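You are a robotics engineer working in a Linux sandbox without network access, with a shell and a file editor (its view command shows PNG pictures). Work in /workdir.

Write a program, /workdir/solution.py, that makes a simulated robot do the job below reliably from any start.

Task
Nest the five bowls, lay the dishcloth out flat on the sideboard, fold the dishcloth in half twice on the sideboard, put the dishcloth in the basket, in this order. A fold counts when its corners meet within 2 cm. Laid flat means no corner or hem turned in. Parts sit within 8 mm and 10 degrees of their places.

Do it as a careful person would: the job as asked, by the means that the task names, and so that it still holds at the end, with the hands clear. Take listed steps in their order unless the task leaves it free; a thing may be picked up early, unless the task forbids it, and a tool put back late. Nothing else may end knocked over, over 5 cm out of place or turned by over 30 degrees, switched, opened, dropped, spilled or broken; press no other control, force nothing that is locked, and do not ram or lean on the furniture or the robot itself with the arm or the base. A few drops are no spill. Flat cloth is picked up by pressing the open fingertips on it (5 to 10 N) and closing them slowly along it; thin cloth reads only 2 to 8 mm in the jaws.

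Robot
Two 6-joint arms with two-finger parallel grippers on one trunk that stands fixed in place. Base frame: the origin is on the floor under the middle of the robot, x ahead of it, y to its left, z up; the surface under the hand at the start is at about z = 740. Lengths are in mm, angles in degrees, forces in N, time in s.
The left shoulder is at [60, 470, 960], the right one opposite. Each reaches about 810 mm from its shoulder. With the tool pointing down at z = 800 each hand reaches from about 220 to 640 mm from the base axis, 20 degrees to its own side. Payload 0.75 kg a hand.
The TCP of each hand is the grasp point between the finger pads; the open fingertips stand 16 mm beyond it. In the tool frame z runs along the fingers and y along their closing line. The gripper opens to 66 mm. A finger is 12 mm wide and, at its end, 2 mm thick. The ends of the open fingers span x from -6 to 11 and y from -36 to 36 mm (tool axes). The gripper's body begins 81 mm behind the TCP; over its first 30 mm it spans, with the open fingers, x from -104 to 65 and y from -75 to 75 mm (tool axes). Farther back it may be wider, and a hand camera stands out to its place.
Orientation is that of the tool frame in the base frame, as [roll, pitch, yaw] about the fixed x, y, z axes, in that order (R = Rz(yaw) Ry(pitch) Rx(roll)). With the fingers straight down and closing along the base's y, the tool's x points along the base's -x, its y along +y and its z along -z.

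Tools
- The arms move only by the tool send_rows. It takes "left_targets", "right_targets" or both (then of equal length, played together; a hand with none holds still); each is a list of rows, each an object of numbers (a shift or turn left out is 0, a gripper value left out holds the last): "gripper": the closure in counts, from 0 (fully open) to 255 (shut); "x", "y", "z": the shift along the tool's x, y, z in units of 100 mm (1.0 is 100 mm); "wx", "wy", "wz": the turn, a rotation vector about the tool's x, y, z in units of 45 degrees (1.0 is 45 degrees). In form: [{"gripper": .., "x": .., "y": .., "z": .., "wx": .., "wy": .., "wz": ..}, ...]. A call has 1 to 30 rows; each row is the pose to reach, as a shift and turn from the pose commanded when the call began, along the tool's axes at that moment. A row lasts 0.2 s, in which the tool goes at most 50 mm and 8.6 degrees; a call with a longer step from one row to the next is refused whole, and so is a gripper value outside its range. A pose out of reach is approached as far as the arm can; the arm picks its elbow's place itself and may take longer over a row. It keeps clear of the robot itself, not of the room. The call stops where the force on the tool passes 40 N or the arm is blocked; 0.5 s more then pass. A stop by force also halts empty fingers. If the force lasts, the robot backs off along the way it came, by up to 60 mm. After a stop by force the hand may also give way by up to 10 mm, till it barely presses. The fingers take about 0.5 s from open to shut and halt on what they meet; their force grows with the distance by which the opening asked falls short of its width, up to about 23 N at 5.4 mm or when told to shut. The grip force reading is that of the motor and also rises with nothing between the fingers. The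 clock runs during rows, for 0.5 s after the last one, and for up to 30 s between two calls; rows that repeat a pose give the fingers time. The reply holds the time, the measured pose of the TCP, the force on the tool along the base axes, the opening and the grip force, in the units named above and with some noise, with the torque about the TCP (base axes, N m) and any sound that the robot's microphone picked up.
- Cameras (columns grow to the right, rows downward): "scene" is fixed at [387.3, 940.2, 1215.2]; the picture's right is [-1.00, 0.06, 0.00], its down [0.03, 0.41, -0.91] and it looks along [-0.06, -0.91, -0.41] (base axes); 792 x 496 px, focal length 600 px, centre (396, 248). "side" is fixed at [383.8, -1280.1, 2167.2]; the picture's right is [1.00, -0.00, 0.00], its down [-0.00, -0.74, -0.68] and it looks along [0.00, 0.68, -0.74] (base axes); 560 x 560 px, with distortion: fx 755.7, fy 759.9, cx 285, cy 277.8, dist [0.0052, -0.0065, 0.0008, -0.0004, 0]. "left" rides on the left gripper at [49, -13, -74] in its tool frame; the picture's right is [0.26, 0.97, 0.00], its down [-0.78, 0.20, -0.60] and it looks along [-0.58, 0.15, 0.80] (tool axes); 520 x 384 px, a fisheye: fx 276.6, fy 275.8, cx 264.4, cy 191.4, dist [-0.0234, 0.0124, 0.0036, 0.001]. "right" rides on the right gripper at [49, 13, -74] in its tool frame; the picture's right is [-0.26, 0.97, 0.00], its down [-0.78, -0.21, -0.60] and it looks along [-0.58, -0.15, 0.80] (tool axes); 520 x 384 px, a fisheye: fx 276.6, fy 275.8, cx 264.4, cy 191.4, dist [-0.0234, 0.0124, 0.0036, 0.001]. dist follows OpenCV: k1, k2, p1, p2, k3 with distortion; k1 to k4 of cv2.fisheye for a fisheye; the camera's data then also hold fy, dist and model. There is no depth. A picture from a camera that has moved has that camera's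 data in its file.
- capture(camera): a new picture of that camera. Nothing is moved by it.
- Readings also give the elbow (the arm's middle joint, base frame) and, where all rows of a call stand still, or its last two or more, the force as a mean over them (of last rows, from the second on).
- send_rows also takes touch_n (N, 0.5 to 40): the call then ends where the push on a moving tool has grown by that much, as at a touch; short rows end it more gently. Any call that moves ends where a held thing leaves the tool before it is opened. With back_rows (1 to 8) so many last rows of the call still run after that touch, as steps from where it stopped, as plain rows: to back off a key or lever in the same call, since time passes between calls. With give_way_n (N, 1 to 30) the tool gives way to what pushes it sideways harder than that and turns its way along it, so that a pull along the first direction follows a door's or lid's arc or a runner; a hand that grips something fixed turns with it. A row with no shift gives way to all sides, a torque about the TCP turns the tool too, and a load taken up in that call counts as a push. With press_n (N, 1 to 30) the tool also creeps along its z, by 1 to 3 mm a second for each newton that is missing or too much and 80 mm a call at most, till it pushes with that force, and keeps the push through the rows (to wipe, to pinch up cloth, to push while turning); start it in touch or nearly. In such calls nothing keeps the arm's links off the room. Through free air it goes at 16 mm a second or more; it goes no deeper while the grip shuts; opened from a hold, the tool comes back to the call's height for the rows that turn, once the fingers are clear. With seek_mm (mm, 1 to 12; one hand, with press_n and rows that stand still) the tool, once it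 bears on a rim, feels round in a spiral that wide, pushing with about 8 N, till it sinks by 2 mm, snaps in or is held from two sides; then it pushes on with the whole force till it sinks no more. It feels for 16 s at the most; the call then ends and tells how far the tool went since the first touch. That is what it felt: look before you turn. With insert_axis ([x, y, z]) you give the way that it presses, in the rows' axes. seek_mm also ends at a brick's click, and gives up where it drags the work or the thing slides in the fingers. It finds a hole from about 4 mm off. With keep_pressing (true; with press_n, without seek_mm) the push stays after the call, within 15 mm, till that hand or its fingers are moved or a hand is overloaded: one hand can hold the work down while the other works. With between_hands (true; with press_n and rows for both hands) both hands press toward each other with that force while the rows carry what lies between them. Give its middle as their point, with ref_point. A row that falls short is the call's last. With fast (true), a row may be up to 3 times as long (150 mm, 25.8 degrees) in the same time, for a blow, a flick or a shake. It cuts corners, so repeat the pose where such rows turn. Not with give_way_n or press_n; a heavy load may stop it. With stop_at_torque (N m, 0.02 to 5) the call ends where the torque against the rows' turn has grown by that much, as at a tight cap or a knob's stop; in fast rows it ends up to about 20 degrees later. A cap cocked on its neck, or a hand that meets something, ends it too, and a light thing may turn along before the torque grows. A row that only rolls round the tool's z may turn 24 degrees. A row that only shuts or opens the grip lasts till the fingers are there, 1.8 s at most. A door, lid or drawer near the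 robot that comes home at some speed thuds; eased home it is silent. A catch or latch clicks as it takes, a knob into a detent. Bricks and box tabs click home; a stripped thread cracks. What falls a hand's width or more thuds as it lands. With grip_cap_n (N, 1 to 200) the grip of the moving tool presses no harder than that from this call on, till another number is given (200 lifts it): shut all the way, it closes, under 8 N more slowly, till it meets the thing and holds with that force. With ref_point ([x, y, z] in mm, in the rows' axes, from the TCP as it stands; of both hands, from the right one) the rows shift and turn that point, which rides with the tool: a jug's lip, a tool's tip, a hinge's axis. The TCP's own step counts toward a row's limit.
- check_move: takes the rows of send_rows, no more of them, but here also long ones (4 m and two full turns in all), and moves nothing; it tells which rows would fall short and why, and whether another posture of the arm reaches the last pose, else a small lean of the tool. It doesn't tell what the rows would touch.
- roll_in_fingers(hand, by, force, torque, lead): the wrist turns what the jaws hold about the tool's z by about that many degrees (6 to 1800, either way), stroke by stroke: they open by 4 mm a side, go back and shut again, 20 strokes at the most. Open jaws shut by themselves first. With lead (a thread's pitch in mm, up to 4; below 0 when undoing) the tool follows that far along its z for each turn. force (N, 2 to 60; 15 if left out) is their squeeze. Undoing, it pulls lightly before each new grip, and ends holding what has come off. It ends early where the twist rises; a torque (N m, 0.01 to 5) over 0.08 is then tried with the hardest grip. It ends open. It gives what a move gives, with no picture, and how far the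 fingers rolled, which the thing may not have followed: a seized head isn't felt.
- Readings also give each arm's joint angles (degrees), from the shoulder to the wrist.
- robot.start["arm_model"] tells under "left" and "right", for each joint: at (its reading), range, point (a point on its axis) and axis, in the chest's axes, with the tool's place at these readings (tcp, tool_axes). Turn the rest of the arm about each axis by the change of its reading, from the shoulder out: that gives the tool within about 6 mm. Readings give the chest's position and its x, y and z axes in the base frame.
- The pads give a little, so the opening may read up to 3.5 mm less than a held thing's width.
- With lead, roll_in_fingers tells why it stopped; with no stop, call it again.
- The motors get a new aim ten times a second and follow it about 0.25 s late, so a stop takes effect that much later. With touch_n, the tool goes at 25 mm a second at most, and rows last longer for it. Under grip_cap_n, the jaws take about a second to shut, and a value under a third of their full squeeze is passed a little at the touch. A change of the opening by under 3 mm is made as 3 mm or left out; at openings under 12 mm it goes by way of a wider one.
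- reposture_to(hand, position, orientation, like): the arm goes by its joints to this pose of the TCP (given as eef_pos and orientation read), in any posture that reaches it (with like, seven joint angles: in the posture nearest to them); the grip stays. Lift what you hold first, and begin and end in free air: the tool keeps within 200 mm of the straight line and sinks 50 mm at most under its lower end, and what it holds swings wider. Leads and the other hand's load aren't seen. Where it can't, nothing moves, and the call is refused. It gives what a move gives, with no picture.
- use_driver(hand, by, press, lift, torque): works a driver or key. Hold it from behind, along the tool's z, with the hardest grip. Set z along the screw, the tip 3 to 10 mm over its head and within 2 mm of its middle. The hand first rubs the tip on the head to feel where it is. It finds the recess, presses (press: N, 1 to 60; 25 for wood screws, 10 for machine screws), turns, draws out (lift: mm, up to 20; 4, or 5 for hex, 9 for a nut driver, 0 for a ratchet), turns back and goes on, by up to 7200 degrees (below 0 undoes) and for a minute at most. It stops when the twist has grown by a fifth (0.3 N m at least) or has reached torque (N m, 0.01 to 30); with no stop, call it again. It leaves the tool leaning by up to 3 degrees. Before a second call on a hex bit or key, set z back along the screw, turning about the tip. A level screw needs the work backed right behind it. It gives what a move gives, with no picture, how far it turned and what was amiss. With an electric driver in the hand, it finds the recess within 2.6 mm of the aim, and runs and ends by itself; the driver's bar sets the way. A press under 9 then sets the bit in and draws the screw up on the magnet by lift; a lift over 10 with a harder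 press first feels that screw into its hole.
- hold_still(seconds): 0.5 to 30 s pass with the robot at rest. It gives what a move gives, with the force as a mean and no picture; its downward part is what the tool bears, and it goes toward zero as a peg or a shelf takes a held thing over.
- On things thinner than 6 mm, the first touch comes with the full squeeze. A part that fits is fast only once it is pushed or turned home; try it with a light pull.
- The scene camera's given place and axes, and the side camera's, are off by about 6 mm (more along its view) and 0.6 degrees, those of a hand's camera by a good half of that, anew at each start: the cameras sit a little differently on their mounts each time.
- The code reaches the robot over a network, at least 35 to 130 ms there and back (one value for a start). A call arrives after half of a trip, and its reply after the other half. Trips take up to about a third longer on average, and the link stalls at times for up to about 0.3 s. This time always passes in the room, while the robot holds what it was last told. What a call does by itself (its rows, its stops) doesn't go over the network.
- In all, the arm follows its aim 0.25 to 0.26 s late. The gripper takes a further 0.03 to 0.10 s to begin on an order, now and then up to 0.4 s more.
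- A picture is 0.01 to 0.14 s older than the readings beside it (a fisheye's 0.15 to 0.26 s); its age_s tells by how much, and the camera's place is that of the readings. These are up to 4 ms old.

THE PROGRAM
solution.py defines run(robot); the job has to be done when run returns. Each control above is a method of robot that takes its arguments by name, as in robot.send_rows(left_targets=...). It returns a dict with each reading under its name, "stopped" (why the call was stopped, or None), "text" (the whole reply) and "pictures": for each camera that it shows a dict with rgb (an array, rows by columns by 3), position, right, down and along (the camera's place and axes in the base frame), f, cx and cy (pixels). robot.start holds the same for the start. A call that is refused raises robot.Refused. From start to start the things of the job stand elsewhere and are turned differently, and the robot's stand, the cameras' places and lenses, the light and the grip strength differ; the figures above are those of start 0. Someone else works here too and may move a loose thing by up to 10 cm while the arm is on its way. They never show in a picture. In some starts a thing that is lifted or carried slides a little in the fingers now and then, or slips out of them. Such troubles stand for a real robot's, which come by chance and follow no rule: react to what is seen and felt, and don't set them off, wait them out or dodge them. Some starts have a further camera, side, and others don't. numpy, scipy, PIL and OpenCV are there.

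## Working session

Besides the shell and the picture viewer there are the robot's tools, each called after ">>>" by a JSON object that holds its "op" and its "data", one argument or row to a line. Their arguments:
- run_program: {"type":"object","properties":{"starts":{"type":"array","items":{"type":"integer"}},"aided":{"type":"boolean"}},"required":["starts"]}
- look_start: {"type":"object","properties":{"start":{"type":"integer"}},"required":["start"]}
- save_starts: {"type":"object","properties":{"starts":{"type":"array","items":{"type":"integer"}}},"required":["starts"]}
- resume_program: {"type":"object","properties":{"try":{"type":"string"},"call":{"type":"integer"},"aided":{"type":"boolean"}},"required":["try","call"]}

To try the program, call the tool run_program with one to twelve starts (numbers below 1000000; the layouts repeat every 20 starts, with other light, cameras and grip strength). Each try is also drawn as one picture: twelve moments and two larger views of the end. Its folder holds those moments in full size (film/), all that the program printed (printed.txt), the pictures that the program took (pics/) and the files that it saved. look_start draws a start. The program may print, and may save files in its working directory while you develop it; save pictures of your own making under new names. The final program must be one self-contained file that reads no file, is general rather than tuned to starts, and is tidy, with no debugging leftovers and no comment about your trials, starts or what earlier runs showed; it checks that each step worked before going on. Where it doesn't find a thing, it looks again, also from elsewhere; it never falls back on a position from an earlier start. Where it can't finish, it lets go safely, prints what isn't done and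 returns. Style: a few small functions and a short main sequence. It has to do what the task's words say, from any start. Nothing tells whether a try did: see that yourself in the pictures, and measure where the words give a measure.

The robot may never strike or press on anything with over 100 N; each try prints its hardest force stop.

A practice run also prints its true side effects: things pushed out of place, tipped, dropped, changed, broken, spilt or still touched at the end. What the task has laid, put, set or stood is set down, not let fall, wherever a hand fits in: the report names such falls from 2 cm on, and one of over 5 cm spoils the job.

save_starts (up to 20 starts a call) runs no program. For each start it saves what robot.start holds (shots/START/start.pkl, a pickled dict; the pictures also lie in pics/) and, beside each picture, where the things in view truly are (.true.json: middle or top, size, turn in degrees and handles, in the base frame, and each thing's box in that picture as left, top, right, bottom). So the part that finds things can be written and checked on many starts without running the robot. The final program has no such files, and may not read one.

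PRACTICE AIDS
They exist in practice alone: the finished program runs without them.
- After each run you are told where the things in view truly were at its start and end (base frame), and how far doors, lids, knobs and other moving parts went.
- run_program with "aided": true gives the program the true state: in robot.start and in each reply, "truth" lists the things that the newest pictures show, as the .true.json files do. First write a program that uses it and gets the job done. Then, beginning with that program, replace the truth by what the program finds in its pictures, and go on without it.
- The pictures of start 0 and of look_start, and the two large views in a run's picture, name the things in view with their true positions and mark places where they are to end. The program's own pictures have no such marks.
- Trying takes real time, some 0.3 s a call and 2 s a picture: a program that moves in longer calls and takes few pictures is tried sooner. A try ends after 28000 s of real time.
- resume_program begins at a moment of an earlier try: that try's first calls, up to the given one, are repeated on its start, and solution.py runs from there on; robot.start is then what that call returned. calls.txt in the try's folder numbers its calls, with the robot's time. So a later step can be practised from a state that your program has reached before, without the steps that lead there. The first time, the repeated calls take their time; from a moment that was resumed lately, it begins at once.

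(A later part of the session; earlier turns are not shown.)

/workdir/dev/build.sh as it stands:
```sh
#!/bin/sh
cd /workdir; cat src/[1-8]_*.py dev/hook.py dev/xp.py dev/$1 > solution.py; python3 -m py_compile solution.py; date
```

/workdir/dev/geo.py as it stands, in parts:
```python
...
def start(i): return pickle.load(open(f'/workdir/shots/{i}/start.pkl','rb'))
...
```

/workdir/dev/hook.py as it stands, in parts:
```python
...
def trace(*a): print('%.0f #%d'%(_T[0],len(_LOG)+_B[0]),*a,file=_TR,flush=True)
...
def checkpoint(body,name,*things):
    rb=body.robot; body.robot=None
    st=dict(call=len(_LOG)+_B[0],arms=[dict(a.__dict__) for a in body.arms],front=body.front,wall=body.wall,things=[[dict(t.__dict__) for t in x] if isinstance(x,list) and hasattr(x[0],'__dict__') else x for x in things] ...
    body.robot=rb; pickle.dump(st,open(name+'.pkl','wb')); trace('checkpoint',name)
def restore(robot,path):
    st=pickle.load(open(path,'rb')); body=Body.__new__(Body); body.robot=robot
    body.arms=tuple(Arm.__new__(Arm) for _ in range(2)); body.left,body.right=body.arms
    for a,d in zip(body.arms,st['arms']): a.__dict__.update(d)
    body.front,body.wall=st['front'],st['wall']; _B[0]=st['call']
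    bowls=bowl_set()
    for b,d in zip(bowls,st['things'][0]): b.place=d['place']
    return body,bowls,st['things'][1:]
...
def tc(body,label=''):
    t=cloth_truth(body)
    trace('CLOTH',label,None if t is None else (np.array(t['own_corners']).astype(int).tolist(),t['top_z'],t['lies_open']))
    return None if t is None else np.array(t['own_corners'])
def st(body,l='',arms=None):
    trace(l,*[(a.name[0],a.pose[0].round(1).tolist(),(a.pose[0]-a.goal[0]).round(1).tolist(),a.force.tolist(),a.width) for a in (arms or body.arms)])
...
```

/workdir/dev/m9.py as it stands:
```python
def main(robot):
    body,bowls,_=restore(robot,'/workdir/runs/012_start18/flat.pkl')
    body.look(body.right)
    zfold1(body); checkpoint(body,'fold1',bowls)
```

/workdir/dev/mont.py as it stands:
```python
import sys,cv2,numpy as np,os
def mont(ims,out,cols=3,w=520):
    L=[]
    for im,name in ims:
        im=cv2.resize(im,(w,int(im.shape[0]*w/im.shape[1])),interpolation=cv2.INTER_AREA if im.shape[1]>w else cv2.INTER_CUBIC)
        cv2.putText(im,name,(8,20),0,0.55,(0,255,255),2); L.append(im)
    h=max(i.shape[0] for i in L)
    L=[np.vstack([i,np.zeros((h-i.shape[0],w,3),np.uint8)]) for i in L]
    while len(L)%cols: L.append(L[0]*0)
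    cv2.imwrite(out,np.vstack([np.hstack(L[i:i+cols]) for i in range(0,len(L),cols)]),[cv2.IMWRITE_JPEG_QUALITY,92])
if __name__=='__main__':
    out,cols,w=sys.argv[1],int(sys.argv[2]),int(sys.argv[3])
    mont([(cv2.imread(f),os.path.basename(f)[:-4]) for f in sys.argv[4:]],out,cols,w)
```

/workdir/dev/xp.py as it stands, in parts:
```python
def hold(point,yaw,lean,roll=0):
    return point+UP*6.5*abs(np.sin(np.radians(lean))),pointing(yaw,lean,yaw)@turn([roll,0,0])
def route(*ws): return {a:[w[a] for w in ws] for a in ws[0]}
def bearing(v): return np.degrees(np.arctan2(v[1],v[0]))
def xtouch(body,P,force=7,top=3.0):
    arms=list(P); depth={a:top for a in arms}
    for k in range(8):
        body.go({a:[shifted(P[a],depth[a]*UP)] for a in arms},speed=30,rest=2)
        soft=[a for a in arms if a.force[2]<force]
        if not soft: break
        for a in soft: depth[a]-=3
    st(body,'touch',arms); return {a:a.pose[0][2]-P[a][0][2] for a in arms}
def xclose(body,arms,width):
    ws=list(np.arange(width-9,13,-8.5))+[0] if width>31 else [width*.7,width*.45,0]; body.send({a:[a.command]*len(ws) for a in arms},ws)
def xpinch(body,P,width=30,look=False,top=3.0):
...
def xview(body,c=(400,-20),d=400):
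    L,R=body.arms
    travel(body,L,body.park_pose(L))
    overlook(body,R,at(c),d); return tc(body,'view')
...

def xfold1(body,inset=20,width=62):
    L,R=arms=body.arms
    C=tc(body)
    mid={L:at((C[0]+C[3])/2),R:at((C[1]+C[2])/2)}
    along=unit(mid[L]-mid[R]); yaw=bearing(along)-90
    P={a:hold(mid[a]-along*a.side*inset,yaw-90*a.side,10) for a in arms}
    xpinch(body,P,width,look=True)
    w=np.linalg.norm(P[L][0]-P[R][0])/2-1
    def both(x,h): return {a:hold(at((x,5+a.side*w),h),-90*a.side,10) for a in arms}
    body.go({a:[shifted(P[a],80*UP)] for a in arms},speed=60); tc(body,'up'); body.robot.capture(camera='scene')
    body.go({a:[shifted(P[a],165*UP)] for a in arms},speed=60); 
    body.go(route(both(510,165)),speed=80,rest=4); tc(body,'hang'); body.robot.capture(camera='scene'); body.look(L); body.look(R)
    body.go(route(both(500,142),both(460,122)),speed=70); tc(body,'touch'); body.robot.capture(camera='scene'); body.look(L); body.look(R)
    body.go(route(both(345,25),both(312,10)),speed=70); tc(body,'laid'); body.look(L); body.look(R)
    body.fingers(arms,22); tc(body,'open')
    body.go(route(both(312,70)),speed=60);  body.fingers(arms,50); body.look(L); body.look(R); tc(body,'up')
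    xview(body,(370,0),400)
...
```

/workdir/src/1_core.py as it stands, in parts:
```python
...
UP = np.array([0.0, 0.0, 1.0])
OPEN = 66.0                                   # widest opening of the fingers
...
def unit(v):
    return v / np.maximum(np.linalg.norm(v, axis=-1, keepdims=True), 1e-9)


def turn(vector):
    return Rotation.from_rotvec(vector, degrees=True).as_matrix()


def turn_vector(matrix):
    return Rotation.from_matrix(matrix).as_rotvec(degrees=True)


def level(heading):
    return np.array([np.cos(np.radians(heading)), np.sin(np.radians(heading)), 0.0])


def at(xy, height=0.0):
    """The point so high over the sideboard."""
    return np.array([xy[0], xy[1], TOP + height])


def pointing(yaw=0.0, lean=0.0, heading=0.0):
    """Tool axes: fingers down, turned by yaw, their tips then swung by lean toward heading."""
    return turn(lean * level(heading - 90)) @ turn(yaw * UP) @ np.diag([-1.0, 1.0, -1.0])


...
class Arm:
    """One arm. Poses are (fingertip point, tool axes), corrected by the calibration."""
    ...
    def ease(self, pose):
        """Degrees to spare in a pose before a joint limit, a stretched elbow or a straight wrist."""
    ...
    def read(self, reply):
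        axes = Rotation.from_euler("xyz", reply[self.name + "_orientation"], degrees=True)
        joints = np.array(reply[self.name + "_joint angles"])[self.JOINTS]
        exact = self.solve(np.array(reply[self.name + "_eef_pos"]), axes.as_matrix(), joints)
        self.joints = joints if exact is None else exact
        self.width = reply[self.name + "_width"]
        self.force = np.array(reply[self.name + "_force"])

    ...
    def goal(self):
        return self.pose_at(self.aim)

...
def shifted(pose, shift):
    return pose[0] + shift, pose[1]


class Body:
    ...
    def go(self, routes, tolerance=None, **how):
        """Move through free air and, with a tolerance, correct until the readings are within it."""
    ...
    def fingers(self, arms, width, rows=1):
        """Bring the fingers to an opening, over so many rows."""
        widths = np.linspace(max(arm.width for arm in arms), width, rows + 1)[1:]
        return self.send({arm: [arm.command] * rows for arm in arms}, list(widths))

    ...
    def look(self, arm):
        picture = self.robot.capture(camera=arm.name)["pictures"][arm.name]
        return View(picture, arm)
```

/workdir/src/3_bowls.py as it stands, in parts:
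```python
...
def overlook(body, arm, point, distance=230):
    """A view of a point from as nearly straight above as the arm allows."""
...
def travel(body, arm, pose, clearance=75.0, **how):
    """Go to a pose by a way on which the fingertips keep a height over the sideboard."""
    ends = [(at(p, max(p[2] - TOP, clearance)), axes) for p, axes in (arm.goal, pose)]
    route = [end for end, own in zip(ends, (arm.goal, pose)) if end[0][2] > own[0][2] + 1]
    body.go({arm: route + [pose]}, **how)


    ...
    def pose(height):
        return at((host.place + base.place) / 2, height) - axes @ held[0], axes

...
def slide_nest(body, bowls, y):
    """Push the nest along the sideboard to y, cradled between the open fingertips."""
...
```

View /workdir/v/a.jpg

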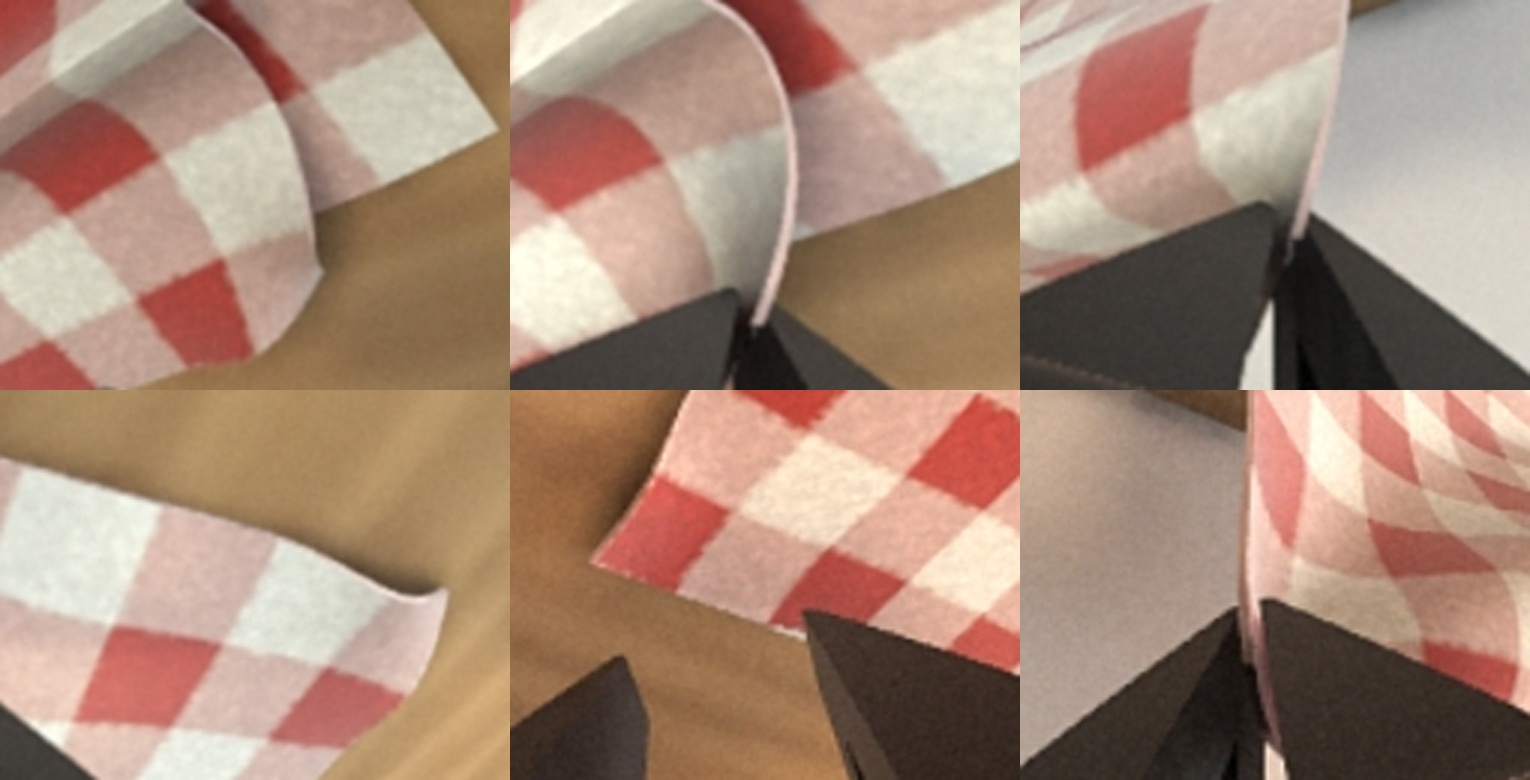

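```bash
cd /workdir
python3 - <<'E'
s=open('dev/xp.py').read()
s=s[:s.index('def xfold1')]
s+='''
def true_grips(body,T):
    L,R=body.arms; b={L:T[0],R:T[1]}; ey=unit(T[0]-T[1]); out={}
    for a in body.arms:
        d=a.pose[0]-b[a]; u=-a.side*(d@ey); out[a]=np.array([u,280-np.linalg.norm(d-(d@ey)*ey)])
    trace('GRIPS',[g.round(1) for g in out.values()]); return out
def looks(body): return [body.look(a) for a in body.arms]
def zfold1(body):
    L,R=arms=body.arms
    T=tc(body)
    C={L:at(T[3]),R:at(T[2])}
    P={a:hold(C[a]-level(45*a.side)*12,-45*a.side,22) for a in arms}
    xpinch(body,P,look=True)
    G={a:np.array([20.,20.]) for a in arms}; F=[5,0]
    def both(x,h,slope=90,slack=2):
        n=np.array([np.cos(np.radians(slope)),0,-np.sin(np.radians(slope))]); spin=turn(F[1]*UP)
        return {a:hold(at((460,F[0]),h)+spin@(np.array([x-460,a.side*(180-G[a][0]-slack),0])+(G[a][1]-20)*n),F[1]-45*a.side,20) for a in arms}
    body.go({a:[shifted(P[a],50*UP)] for a in arms},speed=60,rest=2); looks(body); tc(body,'lift')
    body.go(route(both(520,150),both(520,280)),speed=110,rest=8); G.update(true_grips(body,tc(body,'hang'))); looks(body)
    body.go(route(both(520,280)),speed=60,rest=6); true_grips(body,tc(body,'hang')); looks(body)
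    body.go(route(both(515,252),both(450,225,75)),speed=70); tc(body,'touch')
    body.go(route(both(310,135,60),both(335,125,90)),speed=70); T=tc(body,'apex'); looks(body)
    m=(T[0]+T[1])/2; F[1]=bearing(T[0]-T[1])-90; F[0]=m[1]-(m[0]-460)*np.tan(np.radians(F[1])); x=m[0]-23
    body.go(route(both(x-75,108,120),both(x-35,75,145)),speed=70); tc(body,'down'); looks(body)
    body.go(route(both(x-10,40,165),both(x,18,180)),speed=50); st(body,'laid'); tc(body,'laid'); looks(body)
    body.fingers(arms,22); tc(body,'open')
    body.go(route(both(x,55,180)),speed=60); T=tc(body,'released'); body.fingers(arms,OPEN); looks(body); body.fingers(arms,0)
    G.update({a:np.array([14.,14.]) for a in arms}); P=both(x+3,3,180,0)
    body.go({a:[shifted(P[a],20*UP)] for a in arms},speed=60); xtouch(body,P,6)
    body.go({a:[shifted(P[a],60*UP)] for a in arms},speed=60); tc(body,'pressed'); body.fingers(arms,OPEN); looks(body)
    xview(body,(400,0),380)
'''
open('dev/xp.py','w').write(s)
E
sh dev/build.sh m9.py
```

```text
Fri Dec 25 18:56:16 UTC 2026
```

>>> {"op": "resume_program", "data": {
  "try": "012_start18",
  "call": 160,
  "aided": true
}}

```text
start 18: the program ran to its end; ended at 322 s after 52 calls; force stops 0; side effects: none; picture: runs/017_start18/film.png
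truly, at the start (base frame, mm): blue prep bowl middle [361.0, 168.0, 765.0], turned -100.0 degrees; green prep bowl middle [542.0, 362.0, 763.0], turned -95.0 degrees; yellow prep bowl middle [396.0, 384.0, 761.0], turned -90.0 degrees; orange prep bowl middle [585.0, 124.0, 759.0], turned -90.0 degrees; red prep bowl middle [557.0, 233.0, 757.0], turned -62.0 degrees; dishcloth middle [417.0, -27.0, 753.0], its own corners [[337.0, 77.0, 741.0], [332.0, -116.0, 741.0], [520.0, -131.0, 751.0], [513.0, 61.0, 741.0]], 40% lying open; sideboard top [448.0, -30.0, 740.0], turned 90.0 degrees; cloth basket top [440.0, -355.0, 744.0], turned -90.0 degrees; basket middle [440.0, -355.0, 762.0], turned -90.0 degrees
truly, at the end (base frame, mm): blue prep bowl middle [361.0, 317.0, 765.0], turned -99.0 degrees; green prep bowl middle [361.0, 319.0, 767.0], turned -89.0 degrees; yellow prep bowl middle [359.0, 320.0, 769.0], turned -88.0 degrees; orange prep bowl middle [357.0, 318.0, 771.0], turned -164.0 degrees; red prep bowl middle [358.0, 317.0, 773.0], turned -56.0 degrees; dishcloth middle [414.0, 3.0, 743.0], its own corners [[481.0, 189.0, 741.0], [484.0, -169.0, 741.0], [487.0, -165.0, 750.0], [461.0, 170.0, 743.0]], 52% lying open; sideboard top [448.0, -30.0, 740.0], turned 90.0 degrees; cloth basket top [440.0, -355.0, 744.0], turned -90.0 degrees; basket middle [440.0, -355.0, 762.0], turned -90.0 degrees
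```

```bash
cd /workdir && cat runs/017_start18/trace.txt | cut -c1-220; python3 dev/mont.py v/a.jpg 6 330 $(ls runs/017_start18/pics/*.png | tail -21)
```

```text
0 #161 CLOTH  ([[291, 198, 741], [289, -161, 741], [562, -166, 747], [566, 183, 741]], 749.0, 1.0)
270 #169 touch ('l', [561.7, 172.7, 745.2], [4.2, -1.8, 8.7], [-9.8, 3.7, 8.0], 30.1) ('r', [556.9, -153.0, 746.3], [3.4, 4.5, 9.9], [-6.7, -5.2, 9.1], 30.0)
276 #172 shut ('l', [563.6, 171.6, 745.3], [6.1, -3.0, 8.8], [-3.7, 1.7, 7.5], 2.5) ('r', [558.0, -150.5, 746.2], [4.5, 7.1, 9.7], [-1.1, 0.2, 9.0], 2.0)
276 #174 CLOTH shut ([[309, 196, 741], [310, -162, 741], [550, -161, 754], [565, 169, 741]], 757.0, 1.0)
279 #177 CLOTH lift ([[309, 199, 741], [311, -159, 741], [542, -166, 796], [559, 173, 784]], 799.0, 0.96)
284 #178 CLOTH hang ([[493, 211, 776], [495, -146, 752], [512, -161, 1028], [523, 159, 1018]], 1029.0, 0.19)
284 #178 GRIPS [array([32.1, 29.2]), array([14.1, 12.6])]
286 #181 CLOTH hang ([[505, 191, 767], [498, -167, 761], [513, -168, 1037], [523, 148, 1010]], 1038.0, 0.19)
286 #181 GRIPS [array([35., 31.]), array([15.1, 12.8])]
289 #184 CLOTH touch ([[499, 190, 741], [496, -170, 741], [440, -169, 983], [455, 148, 955]], 984.0, 0.28)
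293 #185 CLOTH apex ([[480, 189, 741], [484, -169, 741], [327, -168, 887], [337, 149, 855]], 888.0, 0.63)
296 #188 CLOTH down ([[480, 189, 741], [484, -169, 741], [425, -163, 833], [417, 153, 809]], 835.0, 0.53)
298 #191 laid ('l', [448.8, 155.5, 761.5], [0.6, -0.0, 1.3], [-5.6, 4.2, 2.3], 2.4) ('r', [466.7, -152.7, 762.0], [-1.5, 1.3, 1.8], [-4.0, -2.7, 3.1], 2.0)
298 #191 CLOTH laid ([[480, 189, 741], [484, -169, 741], [460, -163, 771], [450, 154, 757]], 772.0, 0.52)
300 #194 CLOTH open ([[480, 189, 741], [484, -169, 741], [476, -160, 764], [461, 170, 743]], 764.0, 0.52)
301 #195 CLOTH released ([[480, 189, 741], [484, -169, 741], [485, -165, 756], [461, 170, 743]], 759.0, 0.52)
312 #205 touch ('l', [470.8, 173.8, 744.9], [4.7, -2.1, 8.7], [-4.6, 3.2, 8.8], 0.0) ('r', [468.9, -155.6, 746.7], [-0.9, 0.6, 4.4], [-5.0, -2.1, 6.5], 0.0)
314 #206 CLOTH pressed ([[481, 189, 741], [484, -169, 741], [487, -165, 750], [461, 170, 743]], 759.0, 0.52)
321 #212 CLOTH view ([[481, 189, 741], [484, -169, 741], [487, -165, 750], [461, 170, 743]], 759.0, 0.52)
321 #212 checkpoint fold1
```

View /workdir/v/a.jpg

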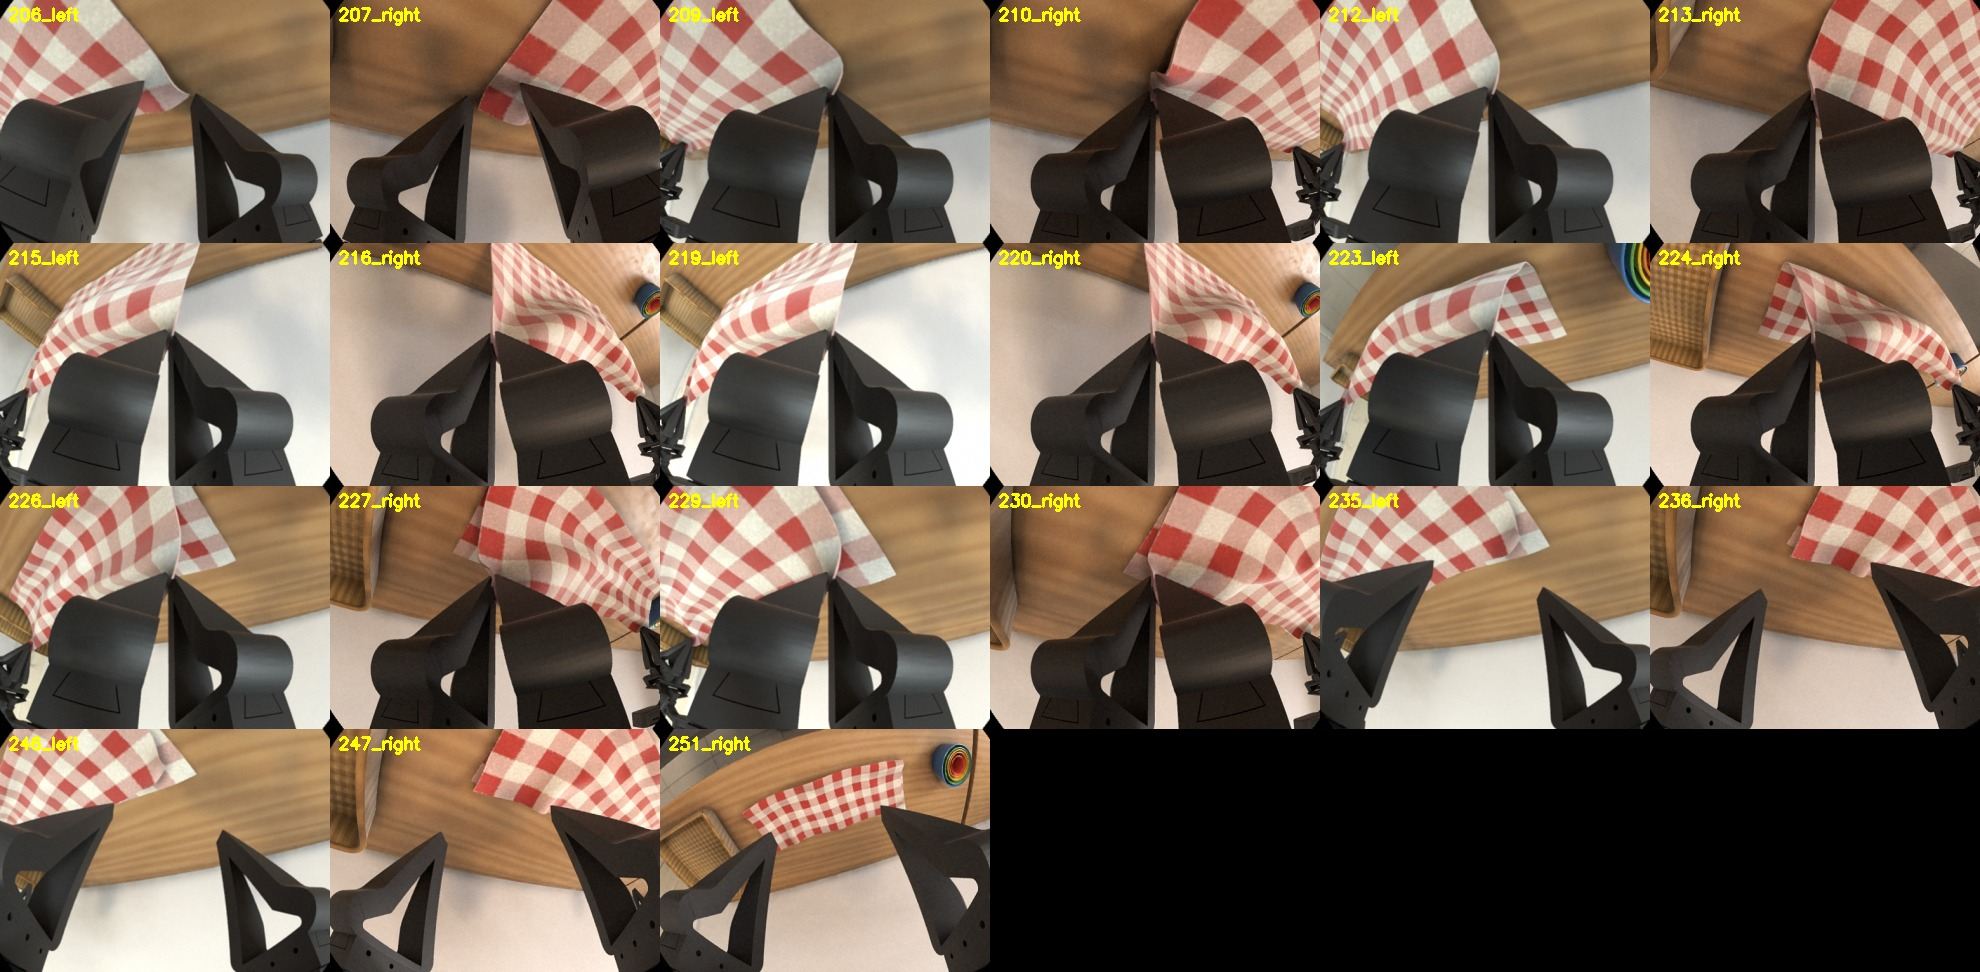

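```bash
cd /workdir
cd dev && python3 - <<'E'
import pickle,numpy as np
np.set_printoptions(linewidth=200,suppress=True,precision=2)
for run,rng in (('015_start18',list(range(164,173))+list(range(201,212))),('014_start18',range(166,176))):
    C=pickle.load(open('../runs/%s/cmd.pkl'%run,'rb'))
    for c in C:
        if c[0] in rng:
            n,name,cmd,aim,j,F,M,J=c
            tau=np.r_[F,M]@np.vstack([np.degrees(J[:3])/1000,J[3:]/3])
            print(run[:3],n,name[0],'F',F,'M',M,'cmd-j',cmd-j,'tau',tau)
E
```

```text
015 164 l F [1.6 0.3 2.9] M [ 0.16  0.12 -0.04] cmd-j [ 0.13 -0.55  0.08 -0.05  0.08  0.14] tau [-0.56 -1.41 -0.99 -0.14 -0.13 -0.02]
015 164 r F [1.1 0.3 3.3] M [-0.16  0.14  0.06] cmd-j [-0.1  -0.47  0.28  0.49 -0.26 -0.42] tau [-0.19 -1.6  -1.03 -0.07 -0.06 -0.04]
015 165 l F [0.1 0.4 1.4] M [-0.09 -0.13  0.04] cmd-j [ 0.05 -0.55  0.26  0.26  0.02 -0.2 ] tau [-0.22 -0.8  -0.45 -0.   -0.17  0.02]
015 165 r F [-0.9 -1.3  2.3] M [ 0.09 -0.11 -0.03] cmd-j [ 0.14 -0.54  0.29 -0.13 -0.18  0.06] tau [-0.21 -0.98 -0.14 -0.03  0.11  0.02]
015 166 l F [ 0.9 -1.1  2.6] M [ 0.1   0.1  -0.06] cmd-j [ 0.08 -0.52  0.21 -0.02 -0.23  0.05] tau [ 0.19 -1.38 -1.04  0.07 -0.16 -0.04]
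015 166 r F [ 0.3 -0.7  4.4] M [-0.17  0.09  0.02] cmd-j [ 0.02 -0.38  0.22  0.46 -0.42 -0.73] tau [-0.33 -1.92 -0.82 -0.11  0.13 -0.01]
015 167 l F [ 0.8 -0.9  5. ] M [ 0.14  0.11 -0.03] cmd-j [ 0.09 -0.23  0.15 -0.09 -0.21  0.08] tau [ 0.12 -2.46 -1.52  0.11 -0.15 -0.01]
015 167 r F [-1.7 -1.8  7. ] M [-0.2   0.09  0.03] cmd-j [ 0.02 -0.06  0.22  0.29 -0.63 -0.16] tau [-0.07 -2.72 -0.57 -0.06  0.56 -0.02]
015 168 l F [-3.6  3.7  7.9] M [ 0.1   0.1  -0.04] cmd-j [ 0.1   0.14  0.09 -0.01 -0.57 -0.03] tau [-0.23 -2.62  0.23 -0.08  0.96 -0.02]
015 168 r F [-4.  -4.6 11.1] M [-0.2   0.11 -0.02] cmd-j [ 0.05  0.26  0.22  0.24 -0.95 -0.25] tau [-0.39 -3.98 -0.17 -0.1   1.2   0.03]
015 169 l F [-5.1  4.7 13.1] M [ 0.24  0.23 -0.03] cmd-j [ 0.09  0.48  0.01  0.02 -0.79 -0.12] tau [-0.15 -4.57 -0.15 -0.02  1.39  0.01]
015 169 r F [-4.5 -4.9 10.2] M [-0.19  0.12  0.01] cmd-j [ 0.06  0.29  0.14  0.17 -0.77 -0.19] tau [-0.31 -3.43  0.27 -0.12  1.33  0.  ]
015 172 l F [-5.3  2.7 11.7] M [ 0.07 -0.12  0.  ] cmd-j [ 0.1   0.31  0.27 -0.12 -0.23 -0.12] tau [ 0.63 -4.52 -0.62  0.16  0.86 -0.02]
015 172 r F [-1.3 -2.5 10.4] M [-0.04  0.02 -0.05] cmd-j [-0.14  0.21  0.23 -0.06 -0.21 -0.34] tau [-0.53 -4.53 -1.54 -0.    0.34  0.05]
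015 201 r F [ 0.  -0.3 -2.9] M [ 0.1  -0.09  0.05] cmd-j [-0.06 -2.91 -0.51  0.02 -0.17 -0.14] tau [-0.04  1.55  0.79  0.04 -0.05 -0.02]
015 202 r F [ 3.   4.6 -3.6] M [-0.13 -0.01  0.  ] cmd-j [-0.08 -3.   -0.41 -0.17 -0.28 -0.48] tau [-0.04  1.12 -0.6  -0.1  -0.92 -0.03]
015 203 r F [0.  0.7 2.3] M [-0.17  0.09 -0.04] cmd-j [-0.06 -0.08 -0.25 -0.33 -0.37  0.19] tau [ 0.17 -1.22 -0.67 -0.02  0.04  0.  ]
015 204 r F [-0.9  0.2  3. ] M [-0.16  0.15 -0.04] cmd-j [-0.03 -0.16 -0.43 -0.3  -0.14  0.24] tau [ 0.45 -1.43 -0.57  0.11  0.2   0.  ]
015 205 r F [-3.6 -7.1  2.5] M [-0.07  0.04 -0.06] cmd-j [-0.06 -0.37 -0.28 -0.31 -0.51  0.22] tau [-0.5   0.25  1.97  0.04  1.64  0.04]
015 206 r F [-4.4 -7.1  4.7] M [-0.22  0.1  -0.05] cmd-j [-0.05 -0.27 -0.4  -0.32 -0.54  0.32] tau [-0.11 -0.73  1.64  0.07  1.83 -0.  ]
015 207 r F [ 0.  -1.5  6.5] M [-0.33  0.16 -0.07] cmd-j [-0.05 -0.19 -0.1  -0.11 -0.44  0.28] tau [-0.53 -3.05 -1.07 -0.32  0.56 -0.01]
015 208 r F [-3.9 -5.2  7.3] M [-0.32  0.17 -0.07] cmd-j [-0.04  0.03 -0.03 -0.16 -0.89  0.28] tau [ 0.21 -2.48  0.36  0.04  1.52 -0.01]
015 209 r F [-4.4 -6.3 10.1] M [-0.4   0.21 -0.08] cmd-j [-0.04  0.37 -0.15 -0.11 -0.81  0.37] tau [ 0.1  -3.74  0.03 -0.06  1.8  -0.01]
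015 211 r F [-1.5 -6.   7.5] M [-0.04  0.14 -0.02] cmd-j [ 0.02  0.3  -0.22  0.31 -0.08 -0.12] tau [-1.15 -2.96 -0.12 -0.32  1.19  0.01]
014 166 l F [-1.9  0.6  1.1] M [-0.09 -0.13  0.05] cmd-j [ 0.06 -0.5  -0.06 -0.36  0.24  0.17] tau [ 0.3  -0.33  0.31  0.1   0.21  0.03]
014 167 l F [-5.7  3.4  0.9] M [-0.09 -0.11  0.05] cmd-j [ 0.26 -0.58 -0.16 -0.17 -0.26  0.5 ] tau [0.4  0.66 2.23 0.01 1.16 0.03]
014 168 l F [-0.7  1.2 -4.2] M [-0.04 -0.07  0.01] cmd-j [ 0.18 -2.53 -0.73 -0.07 -0.03  0.11] tau [-0.24  2.15  1.47 -0.19  0.23 -0.  ]
014 168 r F [ 0.7 -0.1  1.6] M [ 0.08 -0.03  0.01] cmd-j [ 0.09 -0.41 -0.16 -0.18  0.43  0.16] tau [-0.25 -0.94 -0.66 -0.02 -0.2  -0.01]
014 169 l F [ 5.9 -4.6 -3.5] M [-0.08 -0.05  0.05] cmd-j [-0.1  -2.44  0.04  0.05  0.31 -0.23] tau [-0.12  0.21 -2.13  0.16 -1.48  0.04]
014 169 r F [-6.1 -5.5  1.9] M [ 0.14 -0.11 -0.04] cmd-j [-0.02 -0.41 -0.42  0.02 -0.2  -0.14] tau [-0.08  0.43  2.49 -0.07  1.42  0.03]
014 170 l F [-0.8  0.3  2.1] M [ 0.13  0.05 -0.06] cmd-j [ 0.03 -0.49  0.06  0.07 -0.16  0.06] tau [ 0.19 -0.72 -0.07 -0.04  0.24 -0.05]
014 170 r F [-1.2 -1.2  2.7] M [-0.12  0.17 -0.01] cmd-j [ 0.04 -0.43 -0.    0.03 -0.25 -0.28] tau [-0.06 -0.77  0.2   0.01  0.49  0.03]
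014 171 l F [-1.4  1.3  4. ] M [ 0.1   0.08 -0.08] cmd-j [ 0.01 -0.29  0.1   0.13 -0.43 -0.05] tau [ 0.02 -1.4  -0.09 -0.06  0.42 -0.06]
014 171 r F [-1.  -2.3  5.9] M [-0.15  0.18  0.01] cmd-j [-0.04 -0.16 -0.02  0.22 -0.35 -0.43] tau [-0.51 -2.19 -0.35 -0.11  0.55  0.01]
014 172 l F [-4.5  2.7  8.8] M [ 0.17  0.15 -0.08] cmd-j [ 0.05  0.13 -0.09  0.07 -0.46 -0.  ] tau [ 0.43 -2.92  0.16  0.05  1.1  -0.05]
014 172 r F [-2.6 -3.8  9.3] M [-0.2   0.23  0.06] cmd-j [-0.02  0.19 -0.08  0.21 -0.57 -0.36] tau [-0.49 -3.34 -0.27 -0.14  1.   -0.03]
014 175 l F [-4.1  3.1  9.3] M [ 0.07 -0.09  0.01] cmd-j [ 0.05  0.01  0.1   0.02 -0.39  0.03] tau [ 0.07 -3.44 -0.26  0.01  0.77 -0.01]
014 175 r F [-5.5 -3.6  8.6] M [ 0.01 -0.05 -0.03] cmd-j [ 0.01  0.04  0.1  -0.32 -0.22  0.14] tau [ 0.44 -2.93  0.37  0.14  1.1   0.02]
```

```bash
cd /workdir && cat >> dev/xp.py <<'E'
def raw(body,arm,widths,**o):
    r=body.robot.send_rows(**{arm.name+'_targets':[{'gripper':float(255*(1-w/OPEN))} for w in widths]},**o); arm.read(r)
    trace('raw',o,arm.pose[0].round(1),turn_vector(arm.pose[1]@arm.goal[1].T).round(1),arm.force,r[arm.name+'_moment'],arm.width); return r
def lay2(body,R,c,yaw=0):
    def one(y,h,roll=0): return {R:hold(at((c[0],y),h),0,12,roll)}
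    body.go({R:[shifted(R.goal,100*UP)]},speed=60); tc(body,'up')
    body.go(route(one(45,205)),speed=60,rest=4); tc(body,'hang'); body.look(body.left); body.look(R)
    body.go(route(one(40,160),one(0,140)),speed=70); tc(body,'touch'); body.look(body.left)
    body.go(route(one(-140,30),one(-170,14)),speed=70); tc(body,'laid'); body.look(R)
    body.fingers([R],26); tc(body,'open')
    body.go(route(one(-170,70)),speed=60);  body.fingers([R],50); body.look(R); tc(body,'up')
E
cat > dev/m10.py <<'E'
def main(robot):
    body,bowls,_=restore(robot,'/workdir/runs/017_start18/fold1.pkl')
    L,R=body.arms
    body.look(R); C=tc(body)
    l,r=at(C[0]),at(C[1]); along=unit(l-r); out=np.cross(along,UP); yaw=bearing(out)
    c=(l+r)/2-out*68
    P=hold(c,yaw,8)
    overlook(body,L,at((400,150)),330)
    travel(body,R,shifted(P,70*UP),width=66)
    body.go({R:[shifted(P,25*UP)]},speed=80,tolerance=1.2)
    body.go({R:[shifted(P,8*UP)]},speed=40); st(body,'above',[R])
    raw(body,R,[66]*10,press_n=8)
    raw(body,R,[66]*10,press_n=8,give_way_n=2); body.look(R)
    raw(body,R,np.linspace(62,0,16),press_n=8); body.look(R); body.look(L); tc(body,'shut')
    if R.width>1: lay2(body,R,c)
E
sh dev/build.sh m10.py
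```

```text
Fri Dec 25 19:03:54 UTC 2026
```

>>> {"op": "resume_program", "data": {
  "try": "017_start18",
  "call": 212,
  "aided": true
}}

```text
start 18: the program ran to its end; ended at 353 s after 18 calls; force stops 0; side effects: dish cloth is still touched; picture: runs/018_start18/film.png
truly, at the start (base frame, mm): blue prep bowl middle [361.0, 168.0, 765.0], turned -100.0 degrees; green prep bowl middle [542.0, 362.0, 763.0], turned -95.0 degrees; yellow prep bowl middle [396.0, 384.0, 761.0], turned -90.0 degrees; orange prep bowl middle [585.0, 124.0, 759.0], turned -90.0 degrees; red prep bowl middle [557.0, 233.0, 757.0], turned -62.0 degrees; dishcloth middle [417.0, -27.0, 753.0], its own corners [[337.0, 77.0, 741.0], [332.0, -116.0, 741.0], [520.0, -131.0, 751.0], [513.0, 61.0, 741.0]], 40% lying open; sideboard top [448.0, -30.0, 740.0], turned 90.0 degrees; cloth basket top [440.0, -355.0, 744.0], turned -90.0 degrees; basket middle [440.0, -355.0, 762.0], turned -90.0 degrees
truly, at the end (base frame, mm): blue prep bowl middle [361.0, 317.0, 765.0], turned -99.0 degrees; green prep bowl middle [361.0, 319.0, 767.0], turned -89.0 degrees; yellow prep bowl middle [359.0, 320.0, 769.0], turned -88.0 degrees; orange prep bowl middle [357.0, 318.0, 771.0], turned -164.0 degrees; red prep bowl middle [358.0, 317.0, 773.0], turned -56.0 degrees; dishcloth middle [418.0, 9.0, 765.0], its own corners [[454.0, 191.0, 741.0], [478.0, -145.0, 741.0], [487.0, -111.0, 749.0], [461.0, 123.0, 743.0]], 43% lying open; sideboard top [448.0, -30.0, 740.0], turned 90.0 degrees; cloth basket top [440.0, -355.0, 744.0], turned -90.0 degrees; basket middle [440.0, -355.0, 762.0], turned -90.0 degrees
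rest) for arm in routes}
                  ~~~~~~~~~~~~~~~~~~^^^^^^^^^^^^^^^^^^^^^^^^^^^^^^^^^^^^^^^^^^^
  File "solution.py", line 161, in commands_along
    raise Unfinished(f"the {self.name} hand cannot reach {pose[0].round()}")
<run_path>.Unfinished: the right hand cannot reach [414.  25. 892.]
```

```bash
cd /workdir && cat runs/018_start18/trace.txt | cut -c1-260; python3 dev/mont.py v/a.jpg 4 400 $(ls runs/018_start18/pics/*.png | tail -n +3)
```

```text
0 #213 CLOTH  ([[481, 189, 741], [484, -169, 741], [487, -165, 750], [461, 170, 743]], 759.0, 0.52)
335 #223 above ('r', [415.0, 9.9, 755.4], [0.5, 0.5, 6.4], [0.4, 1.2, 1.8], 65.8)
337 #224 raw {'press_n': 8} [417.3  11.1 744.6] [ 0.6 -0.5 -0.1] [-6.9 -9.8 10.3] [-0.42, 0.19, -0.07] 66.0
340 #225 raw {'press_n': 8, 'give_way_n': 2} [418.1  11.5 744.7] [ 0.7 -0.6 -0.1] [ -8.8 -10.3   9. ] [-0.16, 0.05, -0.08] 66.0
351 #227 raw {'press_n': 8} [423.5  10.8 744.5] [ 0.8 -0.9 -0.3] [-2.4 -4.1 10.7] [0.1, -0.01, 0.03] 2.3
351 #229 CLOTH shut ([[473, 199, 741], [483, -147, 741], [484, -148, 750], [460, 164, 743]], 776.0, 0.46)
353 #230 CLOTH up ([[454, 191, 741], [478, -146, 741], [487, -111, 749], [461, 123, 743]], 843.0, 0.43)
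353 #230 ution.py", line 805, in run
    try: main(Tap(robot))
         ~~~~^^^^^^^^^^^^
  File "solution.py", line 931, in main
    if R.width>1: lay2(body,R,c)
                  ~~~~^^^^^^^^^^
  File "solution.py", line 912, in lay2
    body.go(route(one(45,205)),speed=60,rest=4); tc(body,'hang'); body.look(body.left); body.look(R)
    ~~~~~~~^^^^^^^^^^^^^^^^^^^^^^^^^^^^^^^^^^^^
  File "solution.py", line 239, in go
    if not self.move(routes, **how):
           ~~~~~~~~~^^^^^^^^^^^^^^^
  File "solution.py", line 230, in move
    plans = {arm: arm.commands_along(trails[arm][1:] + trails[arm][-1:] * rest) for arm in routes}
                  ~~~~~~~~~~~~~~~~~~^^^^^^^^^^^^^^^^^^^^^^^^^^^^^^^^^^^^^^^^^^^
  File "solution.py", line 161, in commands_along
    raise Unfinished(f"the {self.name} hand cannot reach {pose[0].round()}")
<run_path>.Unfinished: the right hand cannot reach [414.  25. 892.]
```

View /workdir/v/a.jpg

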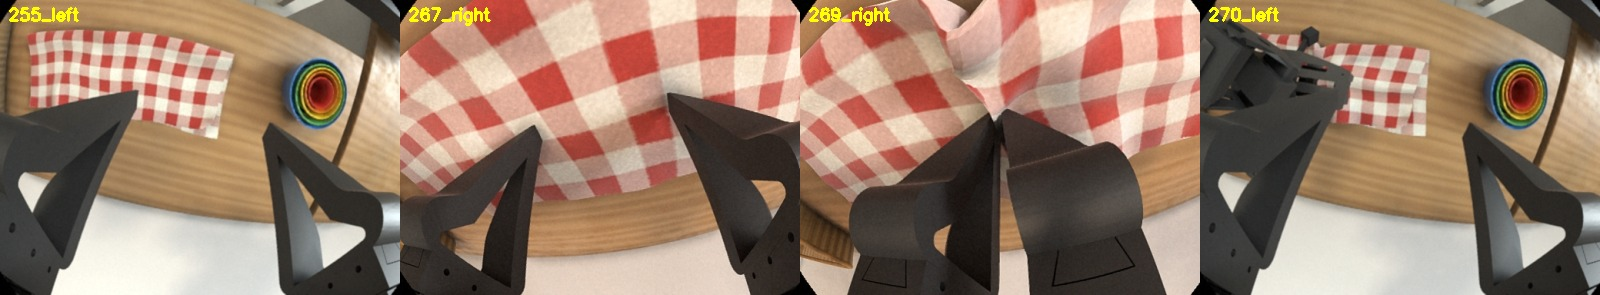

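```bash
cd /workdir
cd dev && cat load.py | head -20 && python3 - <<'E'
from load import *
st=pickle.load(open('../shots/0/start.pkl','rb'))
L,R=Arm('left',st),Arm('right',st)
print(L.range.T,R.range.T,sep='\n')
def e(a,x,y,h,yaw,lean,head=None):
    return int(a.ease((at((x,y),h),pointing(yaw,lean,yaw if head is None else head))))
for x in (280,300,330):
  print('L',x,[[e(L,x,y,h,-45,l) for h in (0,200,380)] for y in (-60,-90,-120) for l in (25,35)])
for yaw in (45,135,170,180,200,225):
  print('R',yaw,[[e(R,440,-90,h,yaw,l) for h in (0,200,380)] for l in (0,-15,15)])
for x in (300,400,450,500,540):
  print('L hang',x,[[e(L,x,60,h,-45,l) for h in (0,180,370)] for l in (20,30,40)])
E
```

```text
import glob,pickle,json,sys,time
for f in sorted(glob.glob('/workdir/src/[1-8]_*.py')): exec(compile(open(f).read(),f,'exec'))
np.set_printoptions(linewidth=200,suppress=True)
from geo import truth,start
from mont import mont
def trace(*a): print(*a)
class Fake:
    def __init__(s,st): s.start=st
[[-175. -104.    2. -175. -105. -175.]
 [ 175.   70.  178.  175.  126.  175.]]
[[-175. -104.    2. -175. -105. -175.]
 [ 175.   70.  178.  175.  126.  175.]]
L 280 [[18, 37, -90], [8, 31, 20], [15, 31, -90], [12, 35, 1], [10, 17, -90], [13, 30, -90]]
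L 300 [[19, 36, -90], [7, 31, 16], [14, 29, -90], [11, 35, -6], [8, 13, -90], [12, 29, -90]]
L 330 [[17, 33, -90], [7, 31, 10], [12, 24, -90], [11, 33, -90], [6, 5, -90], [10, 26, -90]]
R 45 [[14, 19, -90], [-3, -90, -90], [23, 39, -90]]
R 135 [[14, 21, -90], [13, 21, -90], [13, 21, -90]]
R 170 [[15, 22, -90], [19, 35, -90], [6, 0, -90]]
R 180 [[15, 23, -90], [21, 37, -90], [5, -90, -90]]
R 200 [[-33, -33, -90], [-44, -38, -90], [-29, -90, -90]]
R 225 [[-7, -7, -90], [-7, -7, -7], [-7, -90, -90]]
L hang 300 [[9, 36, 37], [-1, 23, 50], [5, 10, 43]]
L hang 400 [[15, 41, 15], [0, 25, 34], [-19, 9, 43]]
L hang 450 [[20, 36, -90], [3, 28, 21], [-14, 11, 39]]
L hang 500 [[14, 28, -90], [9, 33, -2], [-7, 15, 26]]
L hang 540 [[8, 13, -90], [13, 29, -90], [-2, 20, 10]]
```

```bash
cd /workdir && python3 - <<'E'
s=open('dev/xp.py').read()
s=s[:s.index('def true_grips')]
s+='''
def looks(body): return [body.look(a) for a in body.arms]
def scene(body): body.robot.capture(camera='scene')
def true_grips(body,B,length):
    L,R=body.arms; b={L:B[0],R:B[1]}; ey=unit(B[0]-B[1]); out={}
    for a in body.arms:
        d=a.pose[0]-b[a]; u=-a.side*(d@ey); out[a]=np.array([u,length-np.linalg.norm(d-(d@ey)*ey)])
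    trace('GRIPS',[g.round(1) for g in out.values()]); return out
def xhover(body,P,width=34):
    arms=list(P)
    for a in arms: travel(body,a,shifted(P[a],70*UP),width=width)
    body.go({a:[shifted(P[a],22*UP)] for a in arms},speed=80,tolerance=1.2)
    body.go({a:[P[a]] for a in arms},speed=40,tolerance=1.0); st(body,'hover'); looks(body)
    xclose(body,arms,width); st(body,'shut',arms); tc(body,'shut')
def zlay1(body,bottom,Y=80):
    L,R=arms=body.arms
    G={a:np.array([22.,20.]) for a in arms}; F=[Y,0]
    def both(x,h,slope=90,slack=2,yaw=-45,lean=22):
        n=np.array([np.cos(np.radians(slope)),0,-np.sin(np.radians(slope))]); spin=turn(F[1]*UP)
        return {a:hold(at((460,F[0]),h)+spin@(np.array([x-460,a.side*(180-G[a][0]-slack),0])+(G[a][1]-20)*n),F[1]+yaw*a.side,lean) for a in arms}
    body.go({a:[shifted(a.goal,50*UP)] for a in arms},speed=60,rest=2); looks(body)
    x0=(L.goal[0][0]+R.goal[0][0])/2
    body.go(route(both(max(x0,320),280,slack=8,yaw=-70),both(500,280,slack=8,lean=30)),speed=110,rest=8); G.update(true_grips(body,tc(body,'hang')[bottom],280)); looks(body)
    body.go(route(both(500,280,lean=30),both(495,252,lean=30),both(430,225,75),both(290,135,60),both(315,125,90)),speed=70); T=tc(body,'apex')[bottom]; looks(body)
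    m=(T[0]+T[1])/2; F[1]=bearing(T[0]-T[1])-90; F[0]=m[1]-(m[0]-460)*np.tan(np.radians(F[1])); x=m[0]-23
    body.go(route(both(x-75,108,120),both(x-35,75,145),both(x-10,40,165),both(x,18,180)),speed=60); st(body,'laid'); tc(body,'laid')
    body.fingers(arms,22)
    body.go(route(both(x,60,180)),speed=60); body.fingers(arms,OPEN); T=tc(body,'released'); looks(body); scene(body)
    return T
'''
open('dev/xp.py','w').write(s)
open('dev/m9.py','w').write('''def main(robot):
    body,bowls,_=restore(robot,'/workdir/runs/012_start18/flat.pkl')
    L,R=arms=body.arms
    bowls[0].place=at((361,317)); slide_nest(body,bowls,368)
    body.look(body.right); T=tc(body)
    P={a:hold(at(T[i])-level(135*a.side)*12,-135*a.side,10) for a,i in ((L,0),(R,1))}
    travel(body,R,(at((350,-200),150),pointing(70)))
    travel(body,L,(at((350,200),150),pointing(0)))
    xpinch(body,P,look=True)
    T=zlay1(body,[3,2]); checkpoint(body,'rough',bowls)
    P={a:hold(at(T[i],6)+level(45*a.side)*2,-45*a.side,22) for a,i in ((L,0),(R,1))}
    xhover(body,P)
    T=zlay1(body,[3,2]); xview(body,(400,60),380); checkpoint(body,'fold1',bowls)
''')
E
sh dev/build.sh m9.py
```

```text
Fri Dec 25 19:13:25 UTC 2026
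```

>>> {"op": "resume_program", "data": {
  "try": "012_start18",
  "call": 160,
  "aided": true
}}

```text
start 18: the program ran to its end; ended at 296 s after 22 calls; force stops 0; side effects: dish cloth is still touched; picture: runs/019_start18/film.png
truly, at the start (base frame, mm): blue prep bowl middle [361.0, 168.0, 765.0], turned -100.0 degrees; green prep bowl middle [542.0, 362.0, 763.0], turned -95.0 degrees; yellow prep bowl middle [396.0, 384.0, 761.0], turned -90.0 degrees; orange prep bowl middle [585.0, 124.0, 759.0], turned -90.0 degrees; red prep bowl middle [557.0, 233.0, 757.0], turned -62.0 degrees; dishcloth middle [417.0, -27.0, 753.0], its own corners [[337.0, 77.0, 741.0], [332.0, -116.0, 741.0], [520.0, -131.0, 751.0], [513.0, 61.0, 741.0]], 40% lying open; sideboard top [448.0, -30.0, 740.0], turned 90.0 degrees; cloth basket top [440.0, -355.0, 744.0], turned -90.0 degrees; basket middle [440.0, -355.0, 762.0], turned -90.0 degrees
truly, at the end (base frame, mm): blue prep bowl middle [364.0, 366.0, 765.0], turned -103.0 degrees; green prep bowl middle [364.0, 368.0, 767.0], turned -93.0 degrees; yellow prep bowl middle [362.0, 369.0, 769.0], turned -92.0 degrees; orange prep bowl middle [360.0, 367.0, 771.0], turned -168.0 degrees; red prep bowl middle [361.0, 366.0, 773.0], turned -61.0 degrees; dishcloth middle [419.0, 5.0, 742.0], its own corners [[280.0, 185.0, 742.0], [295.0, -152.0, 767.0], [551.0, -171.0, 747.0], [551.0, 182.0, 741.0]], 100% lying open; sideboard top [448.0, -30.0, 740.0], turned 90.0 degrees; cloth basket top [440.0, -355.0, 744.0], turned -90.0 degrees; basket middle [440.0, -355.0, 762.0], turned -90.0 degrees
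body.go({a:[shifted(a.goal,50*UP)] for a in arms},speed=60,rest=2); looks(body)
    ~~~~~~~^^^^^^^^^^^^^^^^^^^^^^^^^^^^^^^^^^^^^^^^^^^^^^^^^^^^^^^^^^^
  File "solution.py", line 240, in go
    raise Unfinished("an arm met something on its way")
<run_path>.Unfinished: an arm met something on its way
```

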